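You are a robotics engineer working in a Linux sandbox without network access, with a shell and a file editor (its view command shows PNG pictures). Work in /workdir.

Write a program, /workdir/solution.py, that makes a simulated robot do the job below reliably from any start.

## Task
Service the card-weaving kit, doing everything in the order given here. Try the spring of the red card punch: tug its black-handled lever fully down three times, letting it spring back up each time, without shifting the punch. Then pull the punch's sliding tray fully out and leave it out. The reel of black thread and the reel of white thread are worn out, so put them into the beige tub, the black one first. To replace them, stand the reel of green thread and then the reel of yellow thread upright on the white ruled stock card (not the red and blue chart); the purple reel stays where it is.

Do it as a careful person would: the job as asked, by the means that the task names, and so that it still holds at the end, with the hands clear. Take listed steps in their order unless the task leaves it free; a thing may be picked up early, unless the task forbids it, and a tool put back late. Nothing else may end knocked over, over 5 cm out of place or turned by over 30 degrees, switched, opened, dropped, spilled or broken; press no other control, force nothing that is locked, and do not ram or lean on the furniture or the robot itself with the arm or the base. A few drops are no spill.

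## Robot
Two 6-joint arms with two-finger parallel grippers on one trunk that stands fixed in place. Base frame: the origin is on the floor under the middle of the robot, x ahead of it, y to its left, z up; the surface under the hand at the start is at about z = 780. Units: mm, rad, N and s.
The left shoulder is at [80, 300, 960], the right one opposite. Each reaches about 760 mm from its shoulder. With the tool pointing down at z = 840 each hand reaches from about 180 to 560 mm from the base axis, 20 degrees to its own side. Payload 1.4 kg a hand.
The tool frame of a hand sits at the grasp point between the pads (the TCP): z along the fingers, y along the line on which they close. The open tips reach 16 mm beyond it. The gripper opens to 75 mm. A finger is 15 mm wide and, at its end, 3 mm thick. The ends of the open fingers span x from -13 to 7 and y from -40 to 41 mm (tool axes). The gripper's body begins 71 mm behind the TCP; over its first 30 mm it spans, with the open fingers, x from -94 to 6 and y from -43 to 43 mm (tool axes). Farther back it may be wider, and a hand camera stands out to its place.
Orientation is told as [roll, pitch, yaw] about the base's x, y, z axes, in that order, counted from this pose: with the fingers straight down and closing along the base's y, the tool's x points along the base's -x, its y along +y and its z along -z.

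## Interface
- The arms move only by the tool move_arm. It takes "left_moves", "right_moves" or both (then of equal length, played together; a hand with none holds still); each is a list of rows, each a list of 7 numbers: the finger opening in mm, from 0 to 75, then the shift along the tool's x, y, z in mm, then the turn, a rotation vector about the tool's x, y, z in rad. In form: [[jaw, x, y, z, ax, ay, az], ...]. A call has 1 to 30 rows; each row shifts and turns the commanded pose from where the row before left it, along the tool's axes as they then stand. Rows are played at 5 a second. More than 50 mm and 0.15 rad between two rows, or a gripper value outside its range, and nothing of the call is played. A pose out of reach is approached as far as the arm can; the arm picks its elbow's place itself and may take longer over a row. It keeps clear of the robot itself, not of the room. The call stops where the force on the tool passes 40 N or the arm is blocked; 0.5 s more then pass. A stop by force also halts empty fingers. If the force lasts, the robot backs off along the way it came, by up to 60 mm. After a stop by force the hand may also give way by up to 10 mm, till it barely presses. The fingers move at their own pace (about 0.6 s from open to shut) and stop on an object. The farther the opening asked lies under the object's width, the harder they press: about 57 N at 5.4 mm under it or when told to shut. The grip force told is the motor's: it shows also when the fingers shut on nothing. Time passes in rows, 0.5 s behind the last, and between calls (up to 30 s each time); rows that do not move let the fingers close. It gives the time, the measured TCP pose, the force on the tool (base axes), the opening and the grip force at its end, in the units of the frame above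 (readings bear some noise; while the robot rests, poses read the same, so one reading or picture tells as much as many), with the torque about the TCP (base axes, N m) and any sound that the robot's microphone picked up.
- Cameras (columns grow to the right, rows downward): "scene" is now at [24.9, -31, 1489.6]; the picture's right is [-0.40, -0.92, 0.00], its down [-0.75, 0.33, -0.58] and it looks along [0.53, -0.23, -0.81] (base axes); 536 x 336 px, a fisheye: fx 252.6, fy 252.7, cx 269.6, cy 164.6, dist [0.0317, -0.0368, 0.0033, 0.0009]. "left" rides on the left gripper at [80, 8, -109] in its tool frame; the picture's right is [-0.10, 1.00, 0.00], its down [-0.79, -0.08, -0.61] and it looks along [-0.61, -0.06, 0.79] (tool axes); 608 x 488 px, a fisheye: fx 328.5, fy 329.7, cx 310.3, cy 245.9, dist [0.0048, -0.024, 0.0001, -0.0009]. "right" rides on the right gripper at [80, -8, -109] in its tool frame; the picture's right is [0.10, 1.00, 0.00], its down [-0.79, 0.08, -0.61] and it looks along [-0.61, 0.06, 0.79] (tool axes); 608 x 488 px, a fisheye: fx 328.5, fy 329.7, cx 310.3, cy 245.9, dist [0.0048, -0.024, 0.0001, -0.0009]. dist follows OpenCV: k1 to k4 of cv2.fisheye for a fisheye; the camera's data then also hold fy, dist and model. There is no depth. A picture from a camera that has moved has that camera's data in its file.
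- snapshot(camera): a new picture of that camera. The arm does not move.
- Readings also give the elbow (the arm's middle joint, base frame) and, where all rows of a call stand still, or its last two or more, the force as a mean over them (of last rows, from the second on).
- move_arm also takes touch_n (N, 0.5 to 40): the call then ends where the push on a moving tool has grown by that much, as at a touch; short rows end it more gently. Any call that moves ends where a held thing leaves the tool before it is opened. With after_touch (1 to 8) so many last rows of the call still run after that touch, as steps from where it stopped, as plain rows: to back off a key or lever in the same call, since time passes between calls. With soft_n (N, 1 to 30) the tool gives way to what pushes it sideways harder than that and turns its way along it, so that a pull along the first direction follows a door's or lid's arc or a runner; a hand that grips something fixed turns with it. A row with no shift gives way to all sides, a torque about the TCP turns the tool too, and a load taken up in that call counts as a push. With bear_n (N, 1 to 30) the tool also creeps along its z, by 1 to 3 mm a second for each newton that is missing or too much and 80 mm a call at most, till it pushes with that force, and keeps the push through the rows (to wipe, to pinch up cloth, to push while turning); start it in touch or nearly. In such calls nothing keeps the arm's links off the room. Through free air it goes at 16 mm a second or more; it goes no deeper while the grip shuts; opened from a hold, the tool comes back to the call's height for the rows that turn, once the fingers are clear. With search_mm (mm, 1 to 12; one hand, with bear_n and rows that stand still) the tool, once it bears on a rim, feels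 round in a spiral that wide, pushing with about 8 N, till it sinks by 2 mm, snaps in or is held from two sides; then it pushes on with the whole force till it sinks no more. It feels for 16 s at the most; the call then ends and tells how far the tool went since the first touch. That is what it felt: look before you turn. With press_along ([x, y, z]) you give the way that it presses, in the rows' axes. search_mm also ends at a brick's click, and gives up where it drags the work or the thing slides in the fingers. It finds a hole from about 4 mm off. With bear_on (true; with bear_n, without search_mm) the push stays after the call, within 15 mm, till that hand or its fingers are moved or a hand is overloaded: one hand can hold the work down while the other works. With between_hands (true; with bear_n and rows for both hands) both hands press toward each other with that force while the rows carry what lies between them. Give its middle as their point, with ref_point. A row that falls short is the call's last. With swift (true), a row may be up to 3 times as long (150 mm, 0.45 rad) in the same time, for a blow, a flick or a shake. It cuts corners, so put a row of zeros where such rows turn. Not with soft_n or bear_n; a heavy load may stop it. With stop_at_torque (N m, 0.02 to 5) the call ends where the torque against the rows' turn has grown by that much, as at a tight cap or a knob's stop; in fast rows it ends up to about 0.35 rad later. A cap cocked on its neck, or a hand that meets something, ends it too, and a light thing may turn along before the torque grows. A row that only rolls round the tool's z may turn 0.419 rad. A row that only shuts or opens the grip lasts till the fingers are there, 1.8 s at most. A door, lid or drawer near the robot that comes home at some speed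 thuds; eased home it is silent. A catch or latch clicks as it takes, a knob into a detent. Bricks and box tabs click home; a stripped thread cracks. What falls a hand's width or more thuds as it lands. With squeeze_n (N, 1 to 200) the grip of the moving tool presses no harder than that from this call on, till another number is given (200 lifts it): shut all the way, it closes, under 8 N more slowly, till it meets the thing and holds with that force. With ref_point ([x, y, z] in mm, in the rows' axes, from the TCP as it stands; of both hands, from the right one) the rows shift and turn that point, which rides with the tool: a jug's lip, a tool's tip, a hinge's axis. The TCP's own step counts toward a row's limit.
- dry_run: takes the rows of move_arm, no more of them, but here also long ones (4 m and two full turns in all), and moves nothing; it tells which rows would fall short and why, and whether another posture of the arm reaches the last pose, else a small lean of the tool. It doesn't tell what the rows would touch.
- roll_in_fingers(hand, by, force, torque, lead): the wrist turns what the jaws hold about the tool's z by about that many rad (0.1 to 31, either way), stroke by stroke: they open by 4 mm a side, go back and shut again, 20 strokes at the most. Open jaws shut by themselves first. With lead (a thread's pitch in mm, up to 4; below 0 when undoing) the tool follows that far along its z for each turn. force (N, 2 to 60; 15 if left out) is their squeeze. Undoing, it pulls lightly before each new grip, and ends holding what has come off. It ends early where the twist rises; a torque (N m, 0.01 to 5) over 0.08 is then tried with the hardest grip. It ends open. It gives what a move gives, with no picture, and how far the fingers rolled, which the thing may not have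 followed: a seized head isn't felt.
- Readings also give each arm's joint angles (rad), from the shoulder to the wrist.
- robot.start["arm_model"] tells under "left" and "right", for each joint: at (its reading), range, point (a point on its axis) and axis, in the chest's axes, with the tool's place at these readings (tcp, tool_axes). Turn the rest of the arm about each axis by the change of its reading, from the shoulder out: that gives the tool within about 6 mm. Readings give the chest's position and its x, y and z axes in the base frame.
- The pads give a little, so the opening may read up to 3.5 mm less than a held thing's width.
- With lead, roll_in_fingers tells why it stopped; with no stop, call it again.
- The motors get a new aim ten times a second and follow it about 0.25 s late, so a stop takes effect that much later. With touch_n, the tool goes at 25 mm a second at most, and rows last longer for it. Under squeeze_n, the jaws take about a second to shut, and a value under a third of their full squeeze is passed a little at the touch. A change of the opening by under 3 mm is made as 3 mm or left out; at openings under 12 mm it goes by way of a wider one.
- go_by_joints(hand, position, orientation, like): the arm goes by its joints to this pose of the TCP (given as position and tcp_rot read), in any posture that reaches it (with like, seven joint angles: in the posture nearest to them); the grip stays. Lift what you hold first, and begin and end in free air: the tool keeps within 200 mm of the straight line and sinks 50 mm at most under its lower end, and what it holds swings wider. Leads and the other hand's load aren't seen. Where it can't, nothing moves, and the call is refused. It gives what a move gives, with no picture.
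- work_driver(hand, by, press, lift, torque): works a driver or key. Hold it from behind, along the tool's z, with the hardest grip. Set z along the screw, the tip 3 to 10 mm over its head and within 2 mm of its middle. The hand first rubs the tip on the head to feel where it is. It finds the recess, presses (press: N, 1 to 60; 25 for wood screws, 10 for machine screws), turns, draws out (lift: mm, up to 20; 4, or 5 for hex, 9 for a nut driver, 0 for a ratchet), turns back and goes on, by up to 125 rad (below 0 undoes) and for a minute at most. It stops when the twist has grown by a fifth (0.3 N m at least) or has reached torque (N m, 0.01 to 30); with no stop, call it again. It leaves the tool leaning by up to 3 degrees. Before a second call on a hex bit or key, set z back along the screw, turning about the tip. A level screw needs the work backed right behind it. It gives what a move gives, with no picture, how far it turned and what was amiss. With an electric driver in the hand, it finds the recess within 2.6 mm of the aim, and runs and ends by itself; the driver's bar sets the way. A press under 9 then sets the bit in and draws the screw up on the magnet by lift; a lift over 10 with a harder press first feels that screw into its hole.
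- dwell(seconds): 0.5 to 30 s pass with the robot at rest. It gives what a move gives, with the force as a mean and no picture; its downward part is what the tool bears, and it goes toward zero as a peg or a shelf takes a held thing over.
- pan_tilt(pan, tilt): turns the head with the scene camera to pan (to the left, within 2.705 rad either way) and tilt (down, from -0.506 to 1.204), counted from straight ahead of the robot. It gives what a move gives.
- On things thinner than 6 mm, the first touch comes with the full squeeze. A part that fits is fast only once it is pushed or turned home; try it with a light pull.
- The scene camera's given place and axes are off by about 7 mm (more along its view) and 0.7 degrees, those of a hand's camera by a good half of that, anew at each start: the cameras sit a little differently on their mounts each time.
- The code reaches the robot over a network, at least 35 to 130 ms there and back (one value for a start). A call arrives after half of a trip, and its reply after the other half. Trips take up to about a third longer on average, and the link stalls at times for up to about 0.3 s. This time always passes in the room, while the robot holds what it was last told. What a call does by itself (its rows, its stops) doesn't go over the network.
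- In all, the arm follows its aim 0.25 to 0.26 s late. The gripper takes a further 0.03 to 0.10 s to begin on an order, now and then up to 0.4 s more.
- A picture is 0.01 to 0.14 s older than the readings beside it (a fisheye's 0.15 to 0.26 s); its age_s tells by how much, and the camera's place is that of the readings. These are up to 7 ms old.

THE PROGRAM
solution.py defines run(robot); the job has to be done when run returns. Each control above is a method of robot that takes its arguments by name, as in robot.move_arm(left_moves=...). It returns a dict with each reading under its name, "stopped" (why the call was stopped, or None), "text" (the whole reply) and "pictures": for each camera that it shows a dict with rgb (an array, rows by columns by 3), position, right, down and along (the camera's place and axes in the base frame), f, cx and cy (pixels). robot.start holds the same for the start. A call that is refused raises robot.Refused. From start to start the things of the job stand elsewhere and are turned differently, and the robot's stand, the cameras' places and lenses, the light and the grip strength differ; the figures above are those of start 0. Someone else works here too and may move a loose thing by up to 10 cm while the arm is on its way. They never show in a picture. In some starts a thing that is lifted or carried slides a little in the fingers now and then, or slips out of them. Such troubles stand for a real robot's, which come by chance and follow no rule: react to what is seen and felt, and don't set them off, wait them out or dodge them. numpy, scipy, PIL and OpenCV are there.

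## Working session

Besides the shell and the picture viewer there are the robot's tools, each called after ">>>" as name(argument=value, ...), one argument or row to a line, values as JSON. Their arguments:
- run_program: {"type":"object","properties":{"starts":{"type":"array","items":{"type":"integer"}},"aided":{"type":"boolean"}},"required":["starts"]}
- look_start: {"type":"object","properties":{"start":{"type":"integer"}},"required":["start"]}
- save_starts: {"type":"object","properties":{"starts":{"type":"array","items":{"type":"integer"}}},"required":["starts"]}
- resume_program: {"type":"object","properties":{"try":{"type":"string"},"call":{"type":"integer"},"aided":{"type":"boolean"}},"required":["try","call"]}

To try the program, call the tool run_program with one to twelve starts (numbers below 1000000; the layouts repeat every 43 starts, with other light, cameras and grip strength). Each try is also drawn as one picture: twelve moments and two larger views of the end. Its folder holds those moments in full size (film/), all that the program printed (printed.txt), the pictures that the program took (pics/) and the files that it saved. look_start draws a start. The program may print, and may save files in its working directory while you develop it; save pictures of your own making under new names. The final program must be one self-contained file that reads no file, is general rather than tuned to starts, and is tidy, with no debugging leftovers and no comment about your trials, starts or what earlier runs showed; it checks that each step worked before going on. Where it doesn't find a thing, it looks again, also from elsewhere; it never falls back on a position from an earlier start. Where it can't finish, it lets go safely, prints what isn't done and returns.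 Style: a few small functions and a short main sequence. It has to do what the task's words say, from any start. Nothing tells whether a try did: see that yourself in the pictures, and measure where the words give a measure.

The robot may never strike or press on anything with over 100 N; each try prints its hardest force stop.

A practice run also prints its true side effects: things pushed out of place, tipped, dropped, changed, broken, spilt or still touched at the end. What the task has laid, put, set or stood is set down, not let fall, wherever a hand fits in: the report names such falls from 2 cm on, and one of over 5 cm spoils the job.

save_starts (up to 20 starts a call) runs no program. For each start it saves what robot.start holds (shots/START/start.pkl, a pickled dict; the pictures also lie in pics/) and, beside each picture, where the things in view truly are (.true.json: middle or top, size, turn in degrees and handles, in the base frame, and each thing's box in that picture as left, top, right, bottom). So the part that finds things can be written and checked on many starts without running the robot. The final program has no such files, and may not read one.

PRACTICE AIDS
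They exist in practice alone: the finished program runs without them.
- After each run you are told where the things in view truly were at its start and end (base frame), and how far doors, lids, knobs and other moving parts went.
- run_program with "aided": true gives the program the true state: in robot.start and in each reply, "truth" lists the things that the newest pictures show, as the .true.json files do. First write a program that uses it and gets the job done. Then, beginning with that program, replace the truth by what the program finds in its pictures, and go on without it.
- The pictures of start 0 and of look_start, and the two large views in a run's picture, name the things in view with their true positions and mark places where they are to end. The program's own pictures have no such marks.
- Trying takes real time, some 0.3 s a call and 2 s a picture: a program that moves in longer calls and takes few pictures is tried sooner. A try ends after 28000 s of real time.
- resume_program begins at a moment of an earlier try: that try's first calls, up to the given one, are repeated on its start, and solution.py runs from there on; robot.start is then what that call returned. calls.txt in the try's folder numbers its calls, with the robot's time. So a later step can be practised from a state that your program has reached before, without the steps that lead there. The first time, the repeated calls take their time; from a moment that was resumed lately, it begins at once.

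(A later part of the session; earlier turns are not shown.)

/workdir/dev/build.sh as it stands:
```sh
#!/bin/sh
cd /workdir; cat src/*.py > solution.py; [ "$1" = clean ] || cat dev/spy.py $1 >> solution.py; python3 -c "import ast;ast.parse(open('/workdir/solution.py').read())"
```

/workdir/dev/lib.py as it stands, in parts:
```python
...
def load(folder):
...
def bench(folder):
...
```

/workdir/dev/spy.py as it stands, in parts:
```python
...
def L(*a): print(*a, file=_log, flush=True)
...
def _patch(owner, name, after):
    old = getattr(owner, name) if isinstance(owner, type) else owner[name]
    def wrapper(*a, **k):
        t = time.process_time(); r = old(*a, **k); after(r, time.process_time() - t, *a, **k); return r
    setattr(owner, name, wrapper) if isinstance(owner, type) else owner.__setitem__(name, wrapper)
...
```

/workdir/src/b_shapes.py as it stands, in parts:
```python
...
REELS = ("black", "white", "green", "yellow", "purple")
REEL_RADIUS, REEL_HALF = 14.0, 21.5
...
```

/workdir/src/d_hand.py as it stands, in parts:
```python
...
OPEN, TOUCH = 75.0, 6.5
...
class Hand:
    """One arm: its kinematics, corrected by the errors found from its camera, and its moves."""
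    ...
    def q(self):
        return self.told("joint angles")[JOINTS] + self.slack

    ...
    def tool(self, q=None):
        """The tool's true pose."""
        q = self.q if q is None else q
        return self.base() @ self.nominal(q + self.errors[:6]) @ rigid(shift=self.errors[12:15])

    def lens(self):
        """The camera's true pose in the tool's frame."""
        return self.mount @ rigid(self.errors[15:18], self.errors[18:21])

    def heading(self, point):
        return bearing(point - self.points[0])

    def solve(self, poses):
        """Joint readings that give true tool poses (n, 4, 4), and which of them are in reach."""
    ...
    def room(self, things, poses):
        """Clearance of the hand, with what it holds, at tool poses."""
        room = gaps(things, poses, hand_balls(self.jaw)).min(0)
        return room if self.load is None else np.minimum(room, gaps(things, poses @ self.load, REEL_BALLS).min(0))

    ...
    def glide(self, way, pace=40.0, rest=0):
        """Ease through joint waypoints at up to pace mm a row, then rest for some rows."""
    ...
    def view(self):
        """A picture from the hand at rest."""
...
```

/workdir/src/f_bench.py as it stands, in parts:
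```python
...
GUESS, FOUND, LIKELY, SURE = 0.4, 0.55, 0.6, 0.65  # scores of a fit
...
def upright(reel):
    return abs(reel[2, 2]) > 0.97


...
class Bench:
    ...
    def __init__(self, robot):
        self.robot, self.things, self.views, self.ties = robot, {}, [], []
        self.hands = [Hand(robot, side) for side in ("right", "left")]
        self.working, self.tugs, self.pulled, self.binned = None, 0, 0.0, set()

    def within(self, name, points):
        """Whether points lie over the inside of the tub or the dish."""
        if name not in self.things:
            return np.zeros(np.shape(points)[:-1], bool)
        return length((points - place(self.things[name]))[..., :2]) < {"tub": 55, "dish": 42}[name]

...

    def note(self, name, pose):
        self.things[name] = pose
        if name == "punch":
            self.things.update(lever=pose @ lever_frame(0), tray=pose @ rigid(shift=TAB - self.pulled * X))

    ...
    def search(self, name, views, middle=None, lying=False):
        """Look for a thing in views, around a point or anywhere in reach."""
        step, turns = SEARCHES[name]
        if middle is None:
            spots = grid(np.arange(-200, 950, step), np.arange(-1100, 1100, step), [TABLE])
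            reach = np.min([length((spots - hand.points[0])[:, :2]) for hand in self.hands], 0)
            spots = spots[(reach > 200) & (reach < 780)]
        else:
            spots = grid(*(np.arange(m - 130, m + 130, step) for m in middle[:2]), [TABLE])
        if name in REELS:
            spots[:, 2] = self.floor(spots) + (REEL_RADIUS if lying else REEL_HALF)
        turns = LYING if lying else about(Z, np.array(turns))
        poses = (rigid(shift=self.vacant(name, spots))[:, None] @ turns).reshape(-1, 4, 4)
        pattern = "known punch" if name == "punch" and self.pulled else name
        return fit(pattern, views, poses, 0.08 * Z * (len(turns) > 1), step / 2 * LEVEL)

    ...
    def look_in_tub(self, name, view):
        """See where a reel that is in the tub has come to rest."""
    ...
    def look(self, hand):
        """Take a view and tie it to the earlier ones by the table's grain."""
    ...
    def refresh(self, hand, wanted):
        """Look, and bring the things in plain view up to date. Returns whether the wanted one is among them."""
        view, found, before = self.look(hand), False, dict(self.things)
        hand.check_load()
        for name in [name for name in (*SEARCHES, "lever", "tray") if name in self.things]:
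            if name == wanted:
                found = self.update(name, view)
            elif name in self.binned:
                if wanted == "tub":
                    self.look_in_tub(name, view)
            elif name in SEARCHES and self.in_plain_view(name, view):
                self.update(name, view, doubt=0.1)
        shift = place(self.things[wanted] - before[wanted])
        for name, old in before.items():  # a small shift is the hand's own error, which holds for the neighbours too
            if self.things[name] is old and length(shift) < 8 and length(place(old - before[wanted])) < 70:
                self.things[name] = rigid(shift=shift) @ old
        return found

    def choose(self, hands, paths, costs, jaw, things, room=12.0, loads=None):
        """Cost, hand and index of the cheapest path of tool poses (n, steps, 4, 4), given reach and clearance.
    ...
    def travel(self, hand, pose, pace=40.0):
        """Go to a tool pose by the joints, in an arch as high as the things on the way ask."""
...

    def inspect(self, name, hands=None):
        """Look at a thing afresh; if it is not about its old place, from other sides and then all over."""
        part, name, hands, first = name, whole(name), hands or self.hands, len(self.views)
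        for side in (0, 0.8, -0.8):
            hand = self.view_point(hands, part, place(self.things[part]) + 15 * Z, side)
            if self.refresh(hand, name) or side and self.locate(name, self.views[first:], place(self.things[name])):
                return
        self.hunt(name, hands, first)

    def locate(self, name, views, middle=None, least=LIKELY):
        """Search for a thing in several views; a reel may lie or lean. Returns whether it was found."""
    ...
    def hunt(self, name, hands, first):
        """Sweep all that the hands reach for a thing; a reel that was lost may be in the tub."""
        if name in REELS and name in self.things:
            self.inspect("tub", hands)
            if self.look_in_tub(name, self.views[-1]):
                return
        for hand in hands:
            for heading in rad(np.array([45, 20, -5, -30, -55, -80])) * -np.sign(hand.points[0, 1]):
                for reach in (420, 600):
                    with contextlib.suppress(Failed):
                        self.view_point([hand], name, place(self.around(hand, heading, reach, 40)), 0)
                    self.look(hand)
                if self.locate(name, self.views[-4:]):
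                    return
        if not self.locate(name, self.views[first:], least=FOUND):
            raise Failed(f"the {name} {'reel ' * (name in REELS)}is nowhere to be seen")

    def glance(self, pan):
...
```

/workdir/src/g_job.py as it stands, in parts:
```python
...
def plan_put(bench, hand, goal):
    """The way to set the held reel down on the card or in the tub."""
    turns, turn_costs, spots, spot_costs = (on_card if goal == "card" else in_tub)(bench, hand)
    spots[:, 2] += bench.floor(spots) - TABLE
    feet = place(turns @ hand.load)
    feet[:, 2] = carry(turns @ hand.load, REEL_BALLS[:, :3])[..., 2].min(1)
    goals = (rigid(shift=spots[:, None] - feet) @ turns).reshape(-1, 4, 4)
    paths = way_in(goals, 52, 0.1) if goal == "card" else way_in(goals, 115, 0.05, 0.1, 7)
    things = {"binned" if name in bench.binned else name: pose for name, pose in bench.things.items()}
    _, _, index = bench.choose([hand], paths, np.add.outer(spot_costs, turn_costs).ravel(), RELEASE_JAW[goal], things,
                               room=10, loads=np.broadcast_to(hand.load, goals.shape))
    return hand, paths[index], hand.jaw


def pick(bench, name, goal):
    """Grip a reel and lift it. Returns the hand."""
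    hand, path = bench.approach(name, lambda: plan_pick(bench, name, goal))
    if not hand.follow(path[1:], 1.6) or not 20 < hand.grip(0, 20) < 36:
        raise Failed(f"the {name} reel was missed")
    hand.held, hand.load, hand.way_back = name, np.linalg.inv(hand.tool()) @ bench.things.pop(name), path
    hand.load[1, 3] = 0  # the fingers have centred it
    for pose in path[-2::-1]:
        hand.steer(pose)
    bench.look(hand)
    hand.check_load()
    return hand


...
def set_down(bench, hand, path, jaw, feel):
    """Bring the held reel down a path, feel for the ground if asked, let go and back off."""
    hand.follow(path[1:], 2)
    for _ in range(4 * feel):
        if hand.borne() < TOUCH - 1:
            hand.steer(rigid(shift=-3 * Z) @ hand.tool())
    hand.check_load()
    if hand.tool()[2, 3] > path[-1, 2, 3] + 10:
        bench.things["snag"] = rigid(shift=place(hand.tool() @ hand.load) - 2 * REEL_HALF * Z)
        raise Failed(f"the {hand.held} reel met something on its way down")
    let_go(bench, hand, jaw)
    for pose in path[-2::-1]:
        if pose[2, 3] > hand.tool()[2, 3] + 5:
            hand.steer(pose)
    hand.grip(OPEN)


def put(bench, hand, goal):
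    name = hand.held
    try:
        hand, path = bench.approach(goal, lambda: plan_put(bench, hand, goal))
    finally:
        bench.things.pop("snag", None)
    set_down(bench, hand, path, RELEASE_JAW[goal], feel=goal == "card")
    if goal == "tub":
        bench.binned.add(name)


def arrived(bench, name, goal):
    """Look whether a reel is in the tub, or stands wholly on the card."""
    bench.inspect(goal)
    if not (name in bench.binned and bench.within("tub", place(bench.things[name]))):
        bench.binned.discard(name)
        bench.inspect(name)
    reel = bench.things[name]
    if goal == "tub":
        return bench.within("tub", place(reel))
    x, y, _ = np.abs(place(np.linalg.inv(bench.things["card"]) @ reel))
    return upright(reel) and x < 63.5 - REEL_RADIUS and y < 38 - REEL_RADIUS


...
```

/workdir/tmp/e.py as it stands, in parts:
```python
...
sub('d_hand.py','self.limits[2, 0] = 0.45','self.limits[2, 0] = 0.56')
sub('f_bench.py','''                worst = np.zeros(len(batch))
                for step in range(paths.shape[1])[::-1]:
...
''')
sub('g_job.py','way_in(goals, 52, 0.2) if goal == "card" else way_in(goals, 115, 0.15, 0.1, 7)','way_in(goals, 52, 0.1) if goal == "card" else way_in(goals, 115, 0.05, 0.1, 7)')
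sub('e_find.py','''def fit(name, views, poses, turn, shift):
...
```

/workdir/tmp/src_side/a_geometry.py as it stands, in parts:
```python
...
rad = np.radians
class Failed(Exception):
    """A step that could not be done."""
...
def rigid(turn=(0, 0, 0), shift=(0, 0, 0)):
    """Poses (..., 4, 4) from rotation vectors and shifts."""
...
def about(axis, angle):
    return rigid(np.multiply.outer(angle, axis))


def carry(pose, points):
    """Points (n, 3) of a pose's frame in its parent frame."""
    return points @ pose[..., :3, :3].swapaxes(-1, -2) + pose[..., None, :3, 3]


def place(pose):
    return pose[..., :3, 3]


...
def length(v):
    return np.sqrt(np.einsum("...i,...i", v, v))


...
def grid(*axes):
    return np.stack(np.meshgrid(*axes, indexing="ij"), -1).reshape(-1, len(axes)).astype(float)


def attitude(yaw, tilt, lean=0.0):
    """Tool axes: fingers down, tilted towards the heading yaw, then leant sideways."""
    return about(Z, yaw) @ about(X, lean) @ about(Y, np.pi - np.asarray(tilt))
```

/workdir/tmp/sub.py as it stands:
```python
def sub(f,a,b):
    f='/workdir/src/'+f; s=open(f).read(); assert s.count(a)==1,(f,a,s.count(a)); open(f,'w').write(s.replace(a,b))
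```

```bash
cd /workdir; python3 - <<'P'
import sys; sys.path.insert(0,'tmp')
from sub import sub
F='f_bench.py'; G='g_job.py'
sub(F,'self.working, self.tugs, self.pulled, self.binned = None, 0, 0.0, set()','self.working, self.tugs, self.pulled, self.placed = None, 0, 0.0, set()')
sub(F,'''    def note(self, name, pose):
        self.things[name] = pose
''','''    def binned(self, name):
        return name in REELS and name in self.things and self.within("tub", place(self.things[name]))

    def note(self, name, pose):
        """Take down a thing's new pose; its parts and what is in it go along."""
        for reel in filter(self.binned, REELS if name == "tub" else ()):
            self.things[reel] = rigid(shift=place(pose - self.things[name])) @ self.things[reel]
        self.things[name] = pose
''')
sub(F,'''            elif name in self.binned:
''','''            elif self.binned(name):
''')
sub(F,'''    def inspect(self, name, hands=None):
''','''    def peer(self, name):
        """Look for a reel straight down into the tub; rolled sideways, a hand gets its camera over a far one too."""
        tub = place(self.things["tub"])
        hand = min(self.hands, key=lambda hand: length(tub - hand.points[0]))
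        tilt, roll, back = grid(rad(np.arange(25, 56, 5)), rad([-110, -90, 90, 110]), np.arange(0, 121, 15)).T
        turns = attitude(hand.heading(tub), tilt) @ about(Z, roll)
        eyes = carry(rigid(hand.heading(tub) * Z, tub), 270 * Z - np.outer(back, X))
        poses = rigid(shift=eyes - place(turns @ hand.lens())) @ turns
        _, _, index = self.choose([hand], poses[:, None], 10 * tilt + (back / 25) ** 2, OPEN, self.things, room=40)
        self.travel(hand, poses[index])
        return self.look_in_tub(name, self.look(hand))

    def inspect(self, name, hands=None):
''')
sub(F,'''        """Sweep all that the hands reach for a thing; a reel that was lost may be in the tub."""
        if name in REELS and name in self.things:
            self.inspect("tub", hands)
            if self.look_in_tub(name, self.views[-1]):
                return
        for hand in hands:
''','''        """Sweep all that the hands reach for a thing. A reel that was lost and shows nowhere may be in the tub."""
        for hand in hands:
''')
sub(F,'''        if not self.locate(name, self.views[first:], least=FOUND):
            raise Failed(f"the {name} {'reel ' * (name in REELS)}is nowhere to be seen")
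''','''        lost = name in REELS and name in self.things
        if not (lost and (self.binned(name) or self.peer(name)) or self.locate(name, self.views[first:], least=FOUND)):
            raise Failed(f"the {name} {'reel ' * (name in REELS)}is nowhere to be seen")
''')
sub(F,'''            spots = spots[(reach > 200) & (reach < 780)]
''','''            shown = np.any([length(spots - place(view.pose)) < 1.6 * view.range for view in views], 0)
            spots = spots[(reach > 200) & (reach < 780) & shown]
''')
sub(G,'''{"binned" if name in bench.binned else name''','''{"binned" if bench.binned(name) else name''')
sub(G,'''    if hand.tool()[2, 3] > path[-1, 2, 3] + 10:
''','''    if hand.tool()[2, 3] > path[-1, 2, 3] + REEL_HALF:  # more than a reel can slide in the fingers
''')
sub(G,'''    if goal == "tub":
        bench.binned.add(name)
''','''    bench.placed.add(name)
''')
sub(G,'''    """Look whether a reel is in the tub, or stands wholly on the card."""
    bench.inspect(goal)
    if not (name in bench.binned and bench.within("tub", place(bench.things[name]))):
        bench.binned.discard(name)
        bench.inspect(name)
    reel = bench.things[name]
    if goal == "tub":
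        return bench.within("tub", place(reel))
    x, y, _ = np.abs(place(np.linalg.inv(bench.things["card"]) @ reel))
    return upright(reel) and x < 63.5 - REEL_RADIUS and y < 38 - REEL_RADIUS
''','''    """Look whether a reel is in the tub, or stands wholly on the card; one that fell there is to be set down anew."""
    bench.inspect(goal)
    if not (bench.binned(name) and (bench.look_in_tub(name, bench.views[-1]) or bench.peer(name))):
        bench.inspect(name)
    if goal == "tub":
        return bench.binned(name)
    x, y, _ = np.abs(place(np.linalg.inv(bench.things["card"]) @ bench.things[name]))
    return name in bench.placed and upright(bench.things[name]) and x < 63.5 - REEL_RADIUS and y < 38 - REEL_RADIUS
''')
sub(G,'''    hand.load[1, 3] = 0  # the fingers have centred it
''','''    hand.load[1, 3] = 0  # the fingers have centred it
    bench.placed.discard(name)
''')
P
grep -n "binned" src/*.py; sed -n '/def refresh/,/return found/p' src/f_bench.py
```

```text
src/b_shapes.py:43:    **dict.fromkeys(("gripped", "binned"), lambda p: 2 * reel_gap(p)),  # these need only half the room
src/f_bench.py:53:    def binned(self, name):
src/f_bench.py:58:        for reel in filter(self.binned, REELS if name == "tub" else ()):
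src/f_bench.py:168:            elif self.binned(name):
src/f_bench.py:303:        if not (lost and (self.binned(name) or self.peer(name)) or self.locate(name, self.views[first:], least=FOUND)):
src/g_job.py:196:    things = {"binned" if bench.binned(name) else name: pose for name, pose in bench.things.items()}
src/g_job.py:252:    if not (bench.binned(name) and (bench.look_in_tub(name, bench.views[-1]) or bench.peer(name))):
src/g_job.py:255:        return bench.binned(name)
    def refresh(self, hand, wanted):
        """Look, and bring the things in plain view up to date. Returns whether the wanted one is among them."""
        view, found, before = self.look(hand), False, dict(self.things)
        hand.check_load()
        for name in [name for name in (*SEARCHES, "lever", "tray") if name in self.things]:
            if name == wanted:
                found = self.update(name, view)
            elif self.binned(name):
                if wanted == "tub":
                    self.look_in_tub(name, view)
            elif name in SEARCHES and self.in_plain_view(name, view):
                self.update(name, view, doubt=0.1)
        shift = place(self.things[wanted] - before[wanted])
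        for name, old in before.items():  # a small shift is the hand's own error, which holds for the neighbours too
            if self.things[name] is old and length(shift) < 8 and length(place(old - before[wanted])) < 70:
                self.things[name] = rigid(shift=shift) @ old
        return found
```

```bash
cd /workdir; cat > tmp/drop.py <<'P'
_S['marks']=1; _S['dropped']={}; _play0=Hand.play; _dice=[]
def _drop(self, path, **o):
    if not _dice: _dice.append(np.random.default_rng(int(abs(_S['start']['right_position'][0]*1000+_S['start']['left_position'][1]*77))))
    if self.held and not o:
        left=_S['dropped'][self.held]=_S['dropped'].get(self.held,int(_dice[0].integers(4,7)))-1
        if left==0:
            k=int(_dice[0].integers(len(path)//2,len(path)+1)); L('== DROP',self.held)
            _play0(self,path[:k])
            if self.held in ('green','yellow') or _dice[0].random()<0.5:
                p=self.tool(); opts=np.array([rigid(shift=12*Z)@p@about(a,s) for a,s in ((Y,-0.75),(X,0.75),(X,-0.75))]); q,ok=self.solve(opts)
                ok&=self.room(_S['bench'].things,opts)>8
                if ok.any(): self.glide([q[_dice[0].choice(np.flatnonzero(ok))]],20)
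            self.jaw=44; _play0(self,[self.aim]*3); self.jaw=0; _play0(self,[self.aim]*4)
            raise Failed('emulated slip of '+self.held)
    _play0(self,path,**o)
Hand.play=_drop
_patch(Bench,'peer',lambda r,t,b,n: L(f"   peer {n} {r}"))
P
dev/build.sh tmp/drop.py; rm -f runs/0[0-4]*/state*.pkl.bak
```

```text
(no output)
```

>>> run_program(
  starts=[52,53,57,58,59],
  aided=true,
)

```text
start 52: the program ran to its end; ended at 841 s after 447 calls; force stops 0; side effects: none; picture: runs/050_start52/film.png
truly, at the start (base frame, mm): card punch lever middle [667.0, 60.0, 932.0], turned to -0.0 degrees (shut 0.0, open 36.0); card punch tray middle [659.0, 60.0, 801.0], slid to 0.0 (shut 0.0, open 120.0); thread spool middle [590.0, -154.0, 805.0], turned -90.0 degrees; waste tub middle [605.0, -381.0, 828.0], turned -19.0 degrees; thread spool middle [590.0, -186.0, 805.0], turned -90.0 degrees; thread spool middle [431.0, 98.0, 801.0], turned -32.0 degrees; pasteboard stock card middle [408.0, -107.0, 780.0], turned 95.0 degrees; thread spool middle [392.0, -280.0, 801.0], turned -52.0 degrees; ink pad middle [470.0, 450.0, 788.0], turned -90.0 degrees; thread spool middle [480.0, -470.0, 801.0], turned -90.0 degrees; sponge middle [600.0, 300.0, 796.0]; bead dish middle [590.0, -170.0, 796.0], turned -90.0 degrees; rubber stamp middle [630.0, 470.0, 819.0], turned -90.0 degrees; threading chart middle [733.0, -280.0, 780.0], its own corners [[677.0, -190.0, 780.0], [671.0, -365.0, 780.0], [789.0, -370.0, 780.0], [795.0, -194.0, 780.0]], 100% lying open; green card blank middle [740.0, 375.0, 780.0], turned -95.0 degrees; card punch middle [630.0, 60.0, 827.0], turned -90.0 degrees
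truly, at the end (base frame, mm): card punch lever middle [667.0, 60.0, 932.0], turned to -0.0 degrees (shut 0.0, open 36.0); card punch tray middle [539.0, 60.0, 801.0], slid to 120.0 (shut 0.0, open 120.0); waste tub middle [601.0, -379.0, 828.0], turned -20.0 degrees; thread spool middle [431.0, 98.0, 801.0], turned -32.0 degrees; pasteboard stock card middle [407.0, -107.0, 780.0], turned 95.0 degrees; thread spool middle [392.0, -280.0, 801.0], turned -52.0 degrees; ink pad middle [470.0, 450.0, 788.0], turned -90.0 degrees; thread spool middle [480.0, -470.0, 801.0], turned -90.0 degrees; sponge middle [600.0, 300.0, 796.0]; rubber stamp middle [630.0, 470.0, 819.0], turned -90.0 degrees; bead dish middle [590.0, -170.0, 796.0], turned -90.0 degrees
truly, parts that move: card punch lever turns from 0 (shut) to 36 (open) degrees: -0 at the start, -0 to 29.4 on the way, -0 at the end; card punch tray slides from 0 (shut) to 120 (open) mm: 0 at the start, 0 to 120 on the way, 120 at the end; card punch ram slides from 0 (shut) to 10 (open) mm: -0 at the start, -0 to 8 on the way, -0 at the end; bead box lid turns from 0 (shut) to 170 (open) degrees: -0 at the start, -0 to -0 on the way, -0 at the end
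emulated slip of black
emulated slip of white
the white reel was missed
the white reel was missed
the white reel was missed
the white reel was missed
Stopped: the white reel was missed. Not done: the white reel into the tub, the green reel onto the card, the yellow reel onto the card, seeing that the green reel still stands there.
calls 447 pictures 79 cpu 137 MB 658

start 53: the program ran to its end; ended at 1045 s after 576 calls; force stops 0; side effects: reel yellow tipped; reel yellow was dropped, not set down; picture: runs/050_start53/film.png
truly, at the start (base frame, mm): card punch lever middle [717.0, 60.0, 932.0], turned to -0.0 degrees (shut 0.0, open 36.0); card punch tray middle [709.0, 60.0, 801.0], slid to 0.0 (shut 0.0, open 120.0); thread spool middle [640.0, -154.0, 805.0], turned -90.0 degrees; waste tub middle [646.0, -328.0, 828.0], turned 28.0 degrees; thread spool middle [640.0, -186.0, 805.0], turned -90.0 degrees; thread spool middle [554.0, -67.0, 801.0], turned 107.0 degrees; pasteboard stock card middle [487.0, -190.0, 780.0], turned -126.0 degrees; thread spool middle [445.0, -311.0, 801.0], turned 123.0 degrees; ink pad middle [520.0, 450.0, 788.0], turned -90.0 degrees; thread spool middle [530.0, -470.0, 801.0], turned -90.0 degrees; sponge middle [650.0, 300.0, 796.0]; bead dish middle [640.0, -170.0, 796.0], turned -90.0 degrees; rubber stamp middle [680.0, 470.0, 819.0], turned -90.0 degrees; threading chart middle [783.0, -280.0, 780.0], its own corners [[727.0, -190.0, 780.0], [721.0, -365.0, 780.0], [839.0, -370.0, 780.0], [845.0, -194.0, 780.0]], 100% lying open; green card blank middle [790.0, 375.0, 780.0], turned -95.0 degrees; card punch middle [680.0, 60.0, 827.0], turned -90.0 degrees
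truly, at the end (base frame, mm): card punch lever middle [717.0, 60.0, 932.0], turned to -0.0 degrees (shut 0.0, open 36.0); card punch tray middle [589.0, 60.0, 801.0], slid to 120.0 (shut 0.0, open 120.0); waste tub middle [646.0, -327.0, 828.0], turned 28.0 degrees; thread spool middle [458.0, -218.0, 802.0], turned -109.0 degrees; pasteboard stock card middle [483.0, -189.0, 780.0], turned -128.0 degrees; thread spool middle [477.0, -187.0, 795.0], turned 107.0 degrees; ink pad middle [520.0, 450.0, 788.0], turned -90.0 degrees; thread spool middle [530.0, -470.0, 801.0], turned -90.0 degrees; sponge middle [650.0, 300.0, 796.0]; rubber stamp middle [680.0, 470.0, 819.0], turned -90.0 degrees
truly, parts that move: card punch lever turns from 0 (shut) to 36 (open) degrees: -0 at the start, -0 to 29.4 on the way, -0 at the end; card punch tray slides from 0 (shut) to 120 (open) mm: 0 at the start, 0 to 120 on the way, 120 at the end; bead box lid turns from 0 (shut) to 170 (open) degrees: -0 at the start, -0 to -0 on the way, -0 at the end; card punch ram slides from 0 (shut) to 10 (open) mm: -0 at the start, -0 to 8 on the way, -0 at the end
emulated slip of black
emulated slip of white
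emulated slip of green
the green reel was missed
emulated slip of yellow
no way to grip the yellow reel
no way to grip the yellow reel
no way to grip the yellow reel
no way to grip the yellow reel
Stopped: no way to grip the yellow reel. Not done: the yellow reel onto the card, seeing that the green reel still stands there.
calls 576 pictures 102 cpu 197 MB 732

start 57: the program ran to its end; ended at 1165 s after 550 calls; force stops 0; side effects: reel green tipped; picture: runs/050_start57/film.png
truly, at the start (base frame, mm): card punch lever middle [667.0, 60.0, 932.0], turned to -0.0 degrees (shut 0.0, open 36.0); card punch tray middle [659.0, 60.0, 801.0], slid to 0.0 (shut 0.0, open 120.0); thread spool middle [590.0, -154.0, 805.0], turned -90.0 degrees; waste tub middle [616.0, -337.0, 828.0], turned 150.0 degrees; thread spool middle [590.0, -186.0, 805.0], turned -90.0 degrees; thread spool middle [425.0, 32.0, 801.0], turned -35.0 degrees; pasteboard stock card middle [462.0, -88.0, 780.0], turned 111.0 degrees; thread spool middle [385.0, -252.0, 801.0], turned 103.0 degrees; ink pad middle [470.0, 450.0, 788.0], turned -90.0 degrees; thread spool middle [480.0, -470.0, 801.0], turned -90.0 degrees; sponge middle [600.0, 300.0, 796.0]; bead dish middle [590.0, -170.0, 796.0], turned -90.0 degrees; rubber stamp middle [630.0, 470.0, 819.0], turned -90.0 degrees; threading chart middle [733.0, -280.0, 780.0], its own corners [[677.0, -190.0, 780.0], [671.0, -365.0, 780.0], [789.0, -370.0, 780.0], [795.0, -194.0, 780.0]], 100% lying open; green card blank middle [740.0, 375.0, 780.0], turned -95.0 degrees; card punch middle [630.0, 60.0, 827.0], turned -90.0 degrees
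truly, at the end (base frame, mm): card punch lever middle [667.0, 60.0, 932.0], turned to -0.0 degrees (shut 0.0, open 36.0); card punch tray middle [539.0, 60.0, 801.0], slid to 120.0 (shut 0.0, open 120.0); waste tub middle [605.0, -338.0, 828.0], turned 148.0 degrees; thread spool middle [399.0, -86.0, 794.0], turned -57.0 degrees; pasteboard stock card middle [463.0, -88.0, 780.0], turned 111.0 degrees; thread spool middle [385.0, -252.0, 801.0], turned 103.0 degrees; ink pad middle [470.0, 450.0, 788.0], turned -90.0 degrees; thread spool middle [480.0, -470.0, 801.0], turned -90.0 degrees; sponge middle [600.0, 300.0, 796.0]; rubber stamp middle [630.0, 470.0, 819.0], turned -90.0 degrees; bead dish middle [589.0, -172.0, 796.0], turned -91.0 degrees
truly, parts that move: card punch lever turns from 0 (shut) to 36 (open) degrees: -0 at the start, -0 to 29.4 on the way, -0 at the end; card punch tray slides from 0 (shut) to 120 (open) mm: 0 at the start, 0 to 120 on the way, 120 at the end; card punch ram slides from 0 (shut) to 10 (open) mm: -0 at the start, -0 to 8 on the way, -0 at the end; bead box lid turns from 0 (shut) to 170 (open) degrees: -0 at the start, -0 to -0 on the way, -0 at the end
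emulated slip of black
emulated slip of white
emulated slip of green
could not get over the green
could not get over the green
could not get over the green
could not get over the green
Stopped: could not get over the green. Not done: the green reel onto the card, the yellow reel onto the card, seeing that the green reel still stands there.
calls 550 pictures 92 cpu 149 MB 545

start 58: the program ran to its end; ended at 1134 s after 587 calls; force stops 0; side effects: none; picture: runs/050_start58/film.png
truly, at the start (base frame, mm): card punch lever middle [617.0, 110.0, 932.0], turned to -0.0 degrees (shut 0.0, open 36.0); card punch tray middle [609.0, 110.0, 801.0], slid to 0.0 (shut 0.0, open 120.0); thread spool middle [540.0, -104.0, 805.0], turned -90.0 degrees; waste tub middle [609.0, -263.0, 828.0], turned -91.0 degrees; thread spool middle [540.0, -136.0, 805.0], turned -90.0 degrees; thread spool middle [381.0, 61.0, 801.0], turned 105.0 degrees; pasteboard stock card middle [378.0, -50.0, 780.0], turned 29.0 degrees; thread spool middle [409.0, -194.0, 801.0], turned 108.0 degrees; thread spool middle [430.0, -420.0, 801.0], turned -90.0 degrees; sponge middle [550.0, 350.0, 796.0]; ink pad middle [420.0, 500.0, 788.0], turned -90.0 degrees; bead dish middle [540.0, -120.0, 796.0], turned -90.0 degrees; rubber stamp middle [580.0, 520.0, 819.0], turned -90.0 degrees; card punch middle [580.0, 110.0, 827.0], turned -90.0 degrees; threading chart middle [683.0, -230.0, 780.0], its own corners [[627.0, -140.0, 780.0], [621.0, -315.0, 780.0], [739.0, -320.0, 780.0], [745.0, -144.0, 780.0]], 100% lying open; green card blank middle [690.0, 425.0, 780.0], turned -95.0 degrees
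truly, at the end (base frame, mm): card punch lever middle [617.0, 110.0, 932.0], turned to -0.0 degrees (shut 0.0, open 36.0); card punch tray middle [489.0, 110.0, 801.0], slid to 120.0 (shut 0.0, open 120.0); thread spool middle [747.0, -155.0, 794.0], turned 17.0 degrees; waste tub middle [610.0, -261.0, 828.0], turned -92.0 degrees; thread spool middle [540.0, -136.0, 805.0], turned -88.0 degrees; thread spool middle [381.0, 61.0, 801.0], turned 105.0 degrees; pasteboard stock card middle [378.0, -50.0, 780.0], turned 29.0 degrees; thread spool middle [409.0, -194.0, 801.0], turned 108.0 degrees; thread spool middle [430.0, -420.0, 801.0], turned -90.0 degrees; ink pad middle [420.0, 500.0, 788.0], turned -90.0 degrees; sponge middle [550.0, 350.0, 796.0]; rubber stamp middle [580.0, 520.0, 819.0], turned -90.0 degrees; blue card blank middle [510.0, 110.0, 800.0], turned -90.0 degrees; bead dish middle [540.0, -120.0, 796.0], turned -89.0 degrees
truly, parts that move: card punch lever turns from 0 (shut) to 36 (open) degrees: -0 at the start, -0 to 29.4 on the way, -0 at the end; card punch tray slides from 0 (shut) to 120 (open) mm: 0 at the start, 0 to 120 on the way, 120 at the end; card punch ram slides from 0 (shut) to 10 (open) mm: -0 at the start, -0 to 8 on the way, -0 at the end; bead box lid turns from 0 (shut) to 170 (open) degrees: -0 at the start, -0 to -0 on the way, -0 at the end; bead scale tare button slides from 0 (shut) to 2 (open) mm: -0 at the start, -0 to -0 on the way, -0 at the end
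emulated slip of black
the black reel is nowhere to be seen
the black reel is nowhere to be seen
the black reel is nowhere to be seen
the black reel is nowhere to be seen
Stopped: the black reel is nowhere to be seen. Not done: the black reel into the tub, the white reel into the tub, the green reel onto the card, the yellow reel onto the card, seeing that the green reel still stands there.
calls 587 pictures 145 cpu 351 MB 982

start 59: the program ran to its end; ended at 1504 s after 759 calls; force stops 0; side effects: reel yellow tipped; reel yellow was dropped, not set down; picture: runs/050_start59/film.png
truly, at the start (base frame, mm): card punch lever middle [717.0, 110.0, 932.0], turned to -0.0 degrees (shut 0.0, open 36.0); card punch tray middle [709.0, 110.0, 801.0], slid to 0.0 (shut 0.0, open 120.0); thread spool middle [640.0, -104.0, 805.0], turned -90.0 degrees; waste tub middle [586.0, -320.0, 828.0], turned -99.0 degrees; thread spool middle [640.0, -136.0, 805.0], turned -90.0 degrees; thread spool middle [579.0, 2.0, 801.0], turned -180.0 degrees; pasteboard stock card middle [510.0, -154.0, 780.0], turned -13.0 degrees; thread spool middle [470.0, -283.0, 801.0], turned 165.0 degrees; thread spool middle [530.0, -420.0, 801.0], turned -90.0 degrees; ink pad middle [520.0, 500.0, 788.0], turned -90.0 degrees; sponge middle [650.0, 350.0, 796.0]; bead dish middle [640.0, -120.0, 796.0], turned -90.0 degrees; rubber stamp middle [680.0, 520.0, 819.0], turned -90.0 degrees; card punch middle [680.0, 110.0, 827.0], turned -90.0 degrees; threading chart middle [783.0, -230.0, 780.0], its own corners [[727.0, -140.0, 780.0], [721.0, -315.0, 780.0], [839.0, -320.0, 780.0], [845.0, -144.0, 780.0]], 100% lying open; green card blank middle [790.0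, 425.0, 780.0], turned -95.0 degrees
truly, at the end (base frame, mm): card punch lever middle [717.0, 110.0, 932.0], turned to -0.0 degrees (shut 0.0, open 36.0); card punch tray middle [589.0, 110.0, 801.0], slid to 120.0 (shut 0.0, open 120.0); waste tub middle [576.0, -321.0, 828.0], turned -100.0 degrees; thread spool middle [602.0, -333.0, 805.0], turned 174.0 degrees; thread spool middle [483.0, -147.0, 802.0], turned -152.0 degrees; pasteboard stock card middle [510.0, -154.0, 780.0], turned -13.0 degrees; thread spool middle [494.0, -230.0, 794.0], turned 99.0 degrees; thread spool middle [530.0, -420.0, 801.0], turned -90.0 degrees; ink pad middle [520.0, 500.0, 788.0], turned -90.0 degrees; sponge middle [650.0, 350.0, 796.0]; rubber stamp middle [680.0, 520.0, 819.0], turned -90.0 degrees
truly, parts that move: card punch lever turns from 0 (shut) to 36 (open) degrees: -0 at the start, -0 to 29.4 on the way, -0 at the end; card punch tray slides from 0 (shut) to 120 (open) mm: 0 at the start, 0 to 120 on the way, 120 at the end; card punch ram slides from 0 (shut) to 10 (open) mm: -0 at the start, -0 to 8 on the way, -0 at the end; bead box lid turns from 0 (shut) to 170 (open) degrees: -0 at the start, -0 to -0 on the way, -0 at the end
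emulated slip of black
emulated slip of white
emulated slip of green
emulated slip of yellow
the yellow reel is nowhere to be seen
the yellow reel is nowhere to be seen
the yellow reel is nowhere to be seen
the yellow reel is nowhere to be seen
Stopped: the yellow reel is nowhere to be seen. Not done: the yellow reel onto the card, seeing that the green reel still stands there.
calls 759 pictures 168 cpu 432 MB 1045
```

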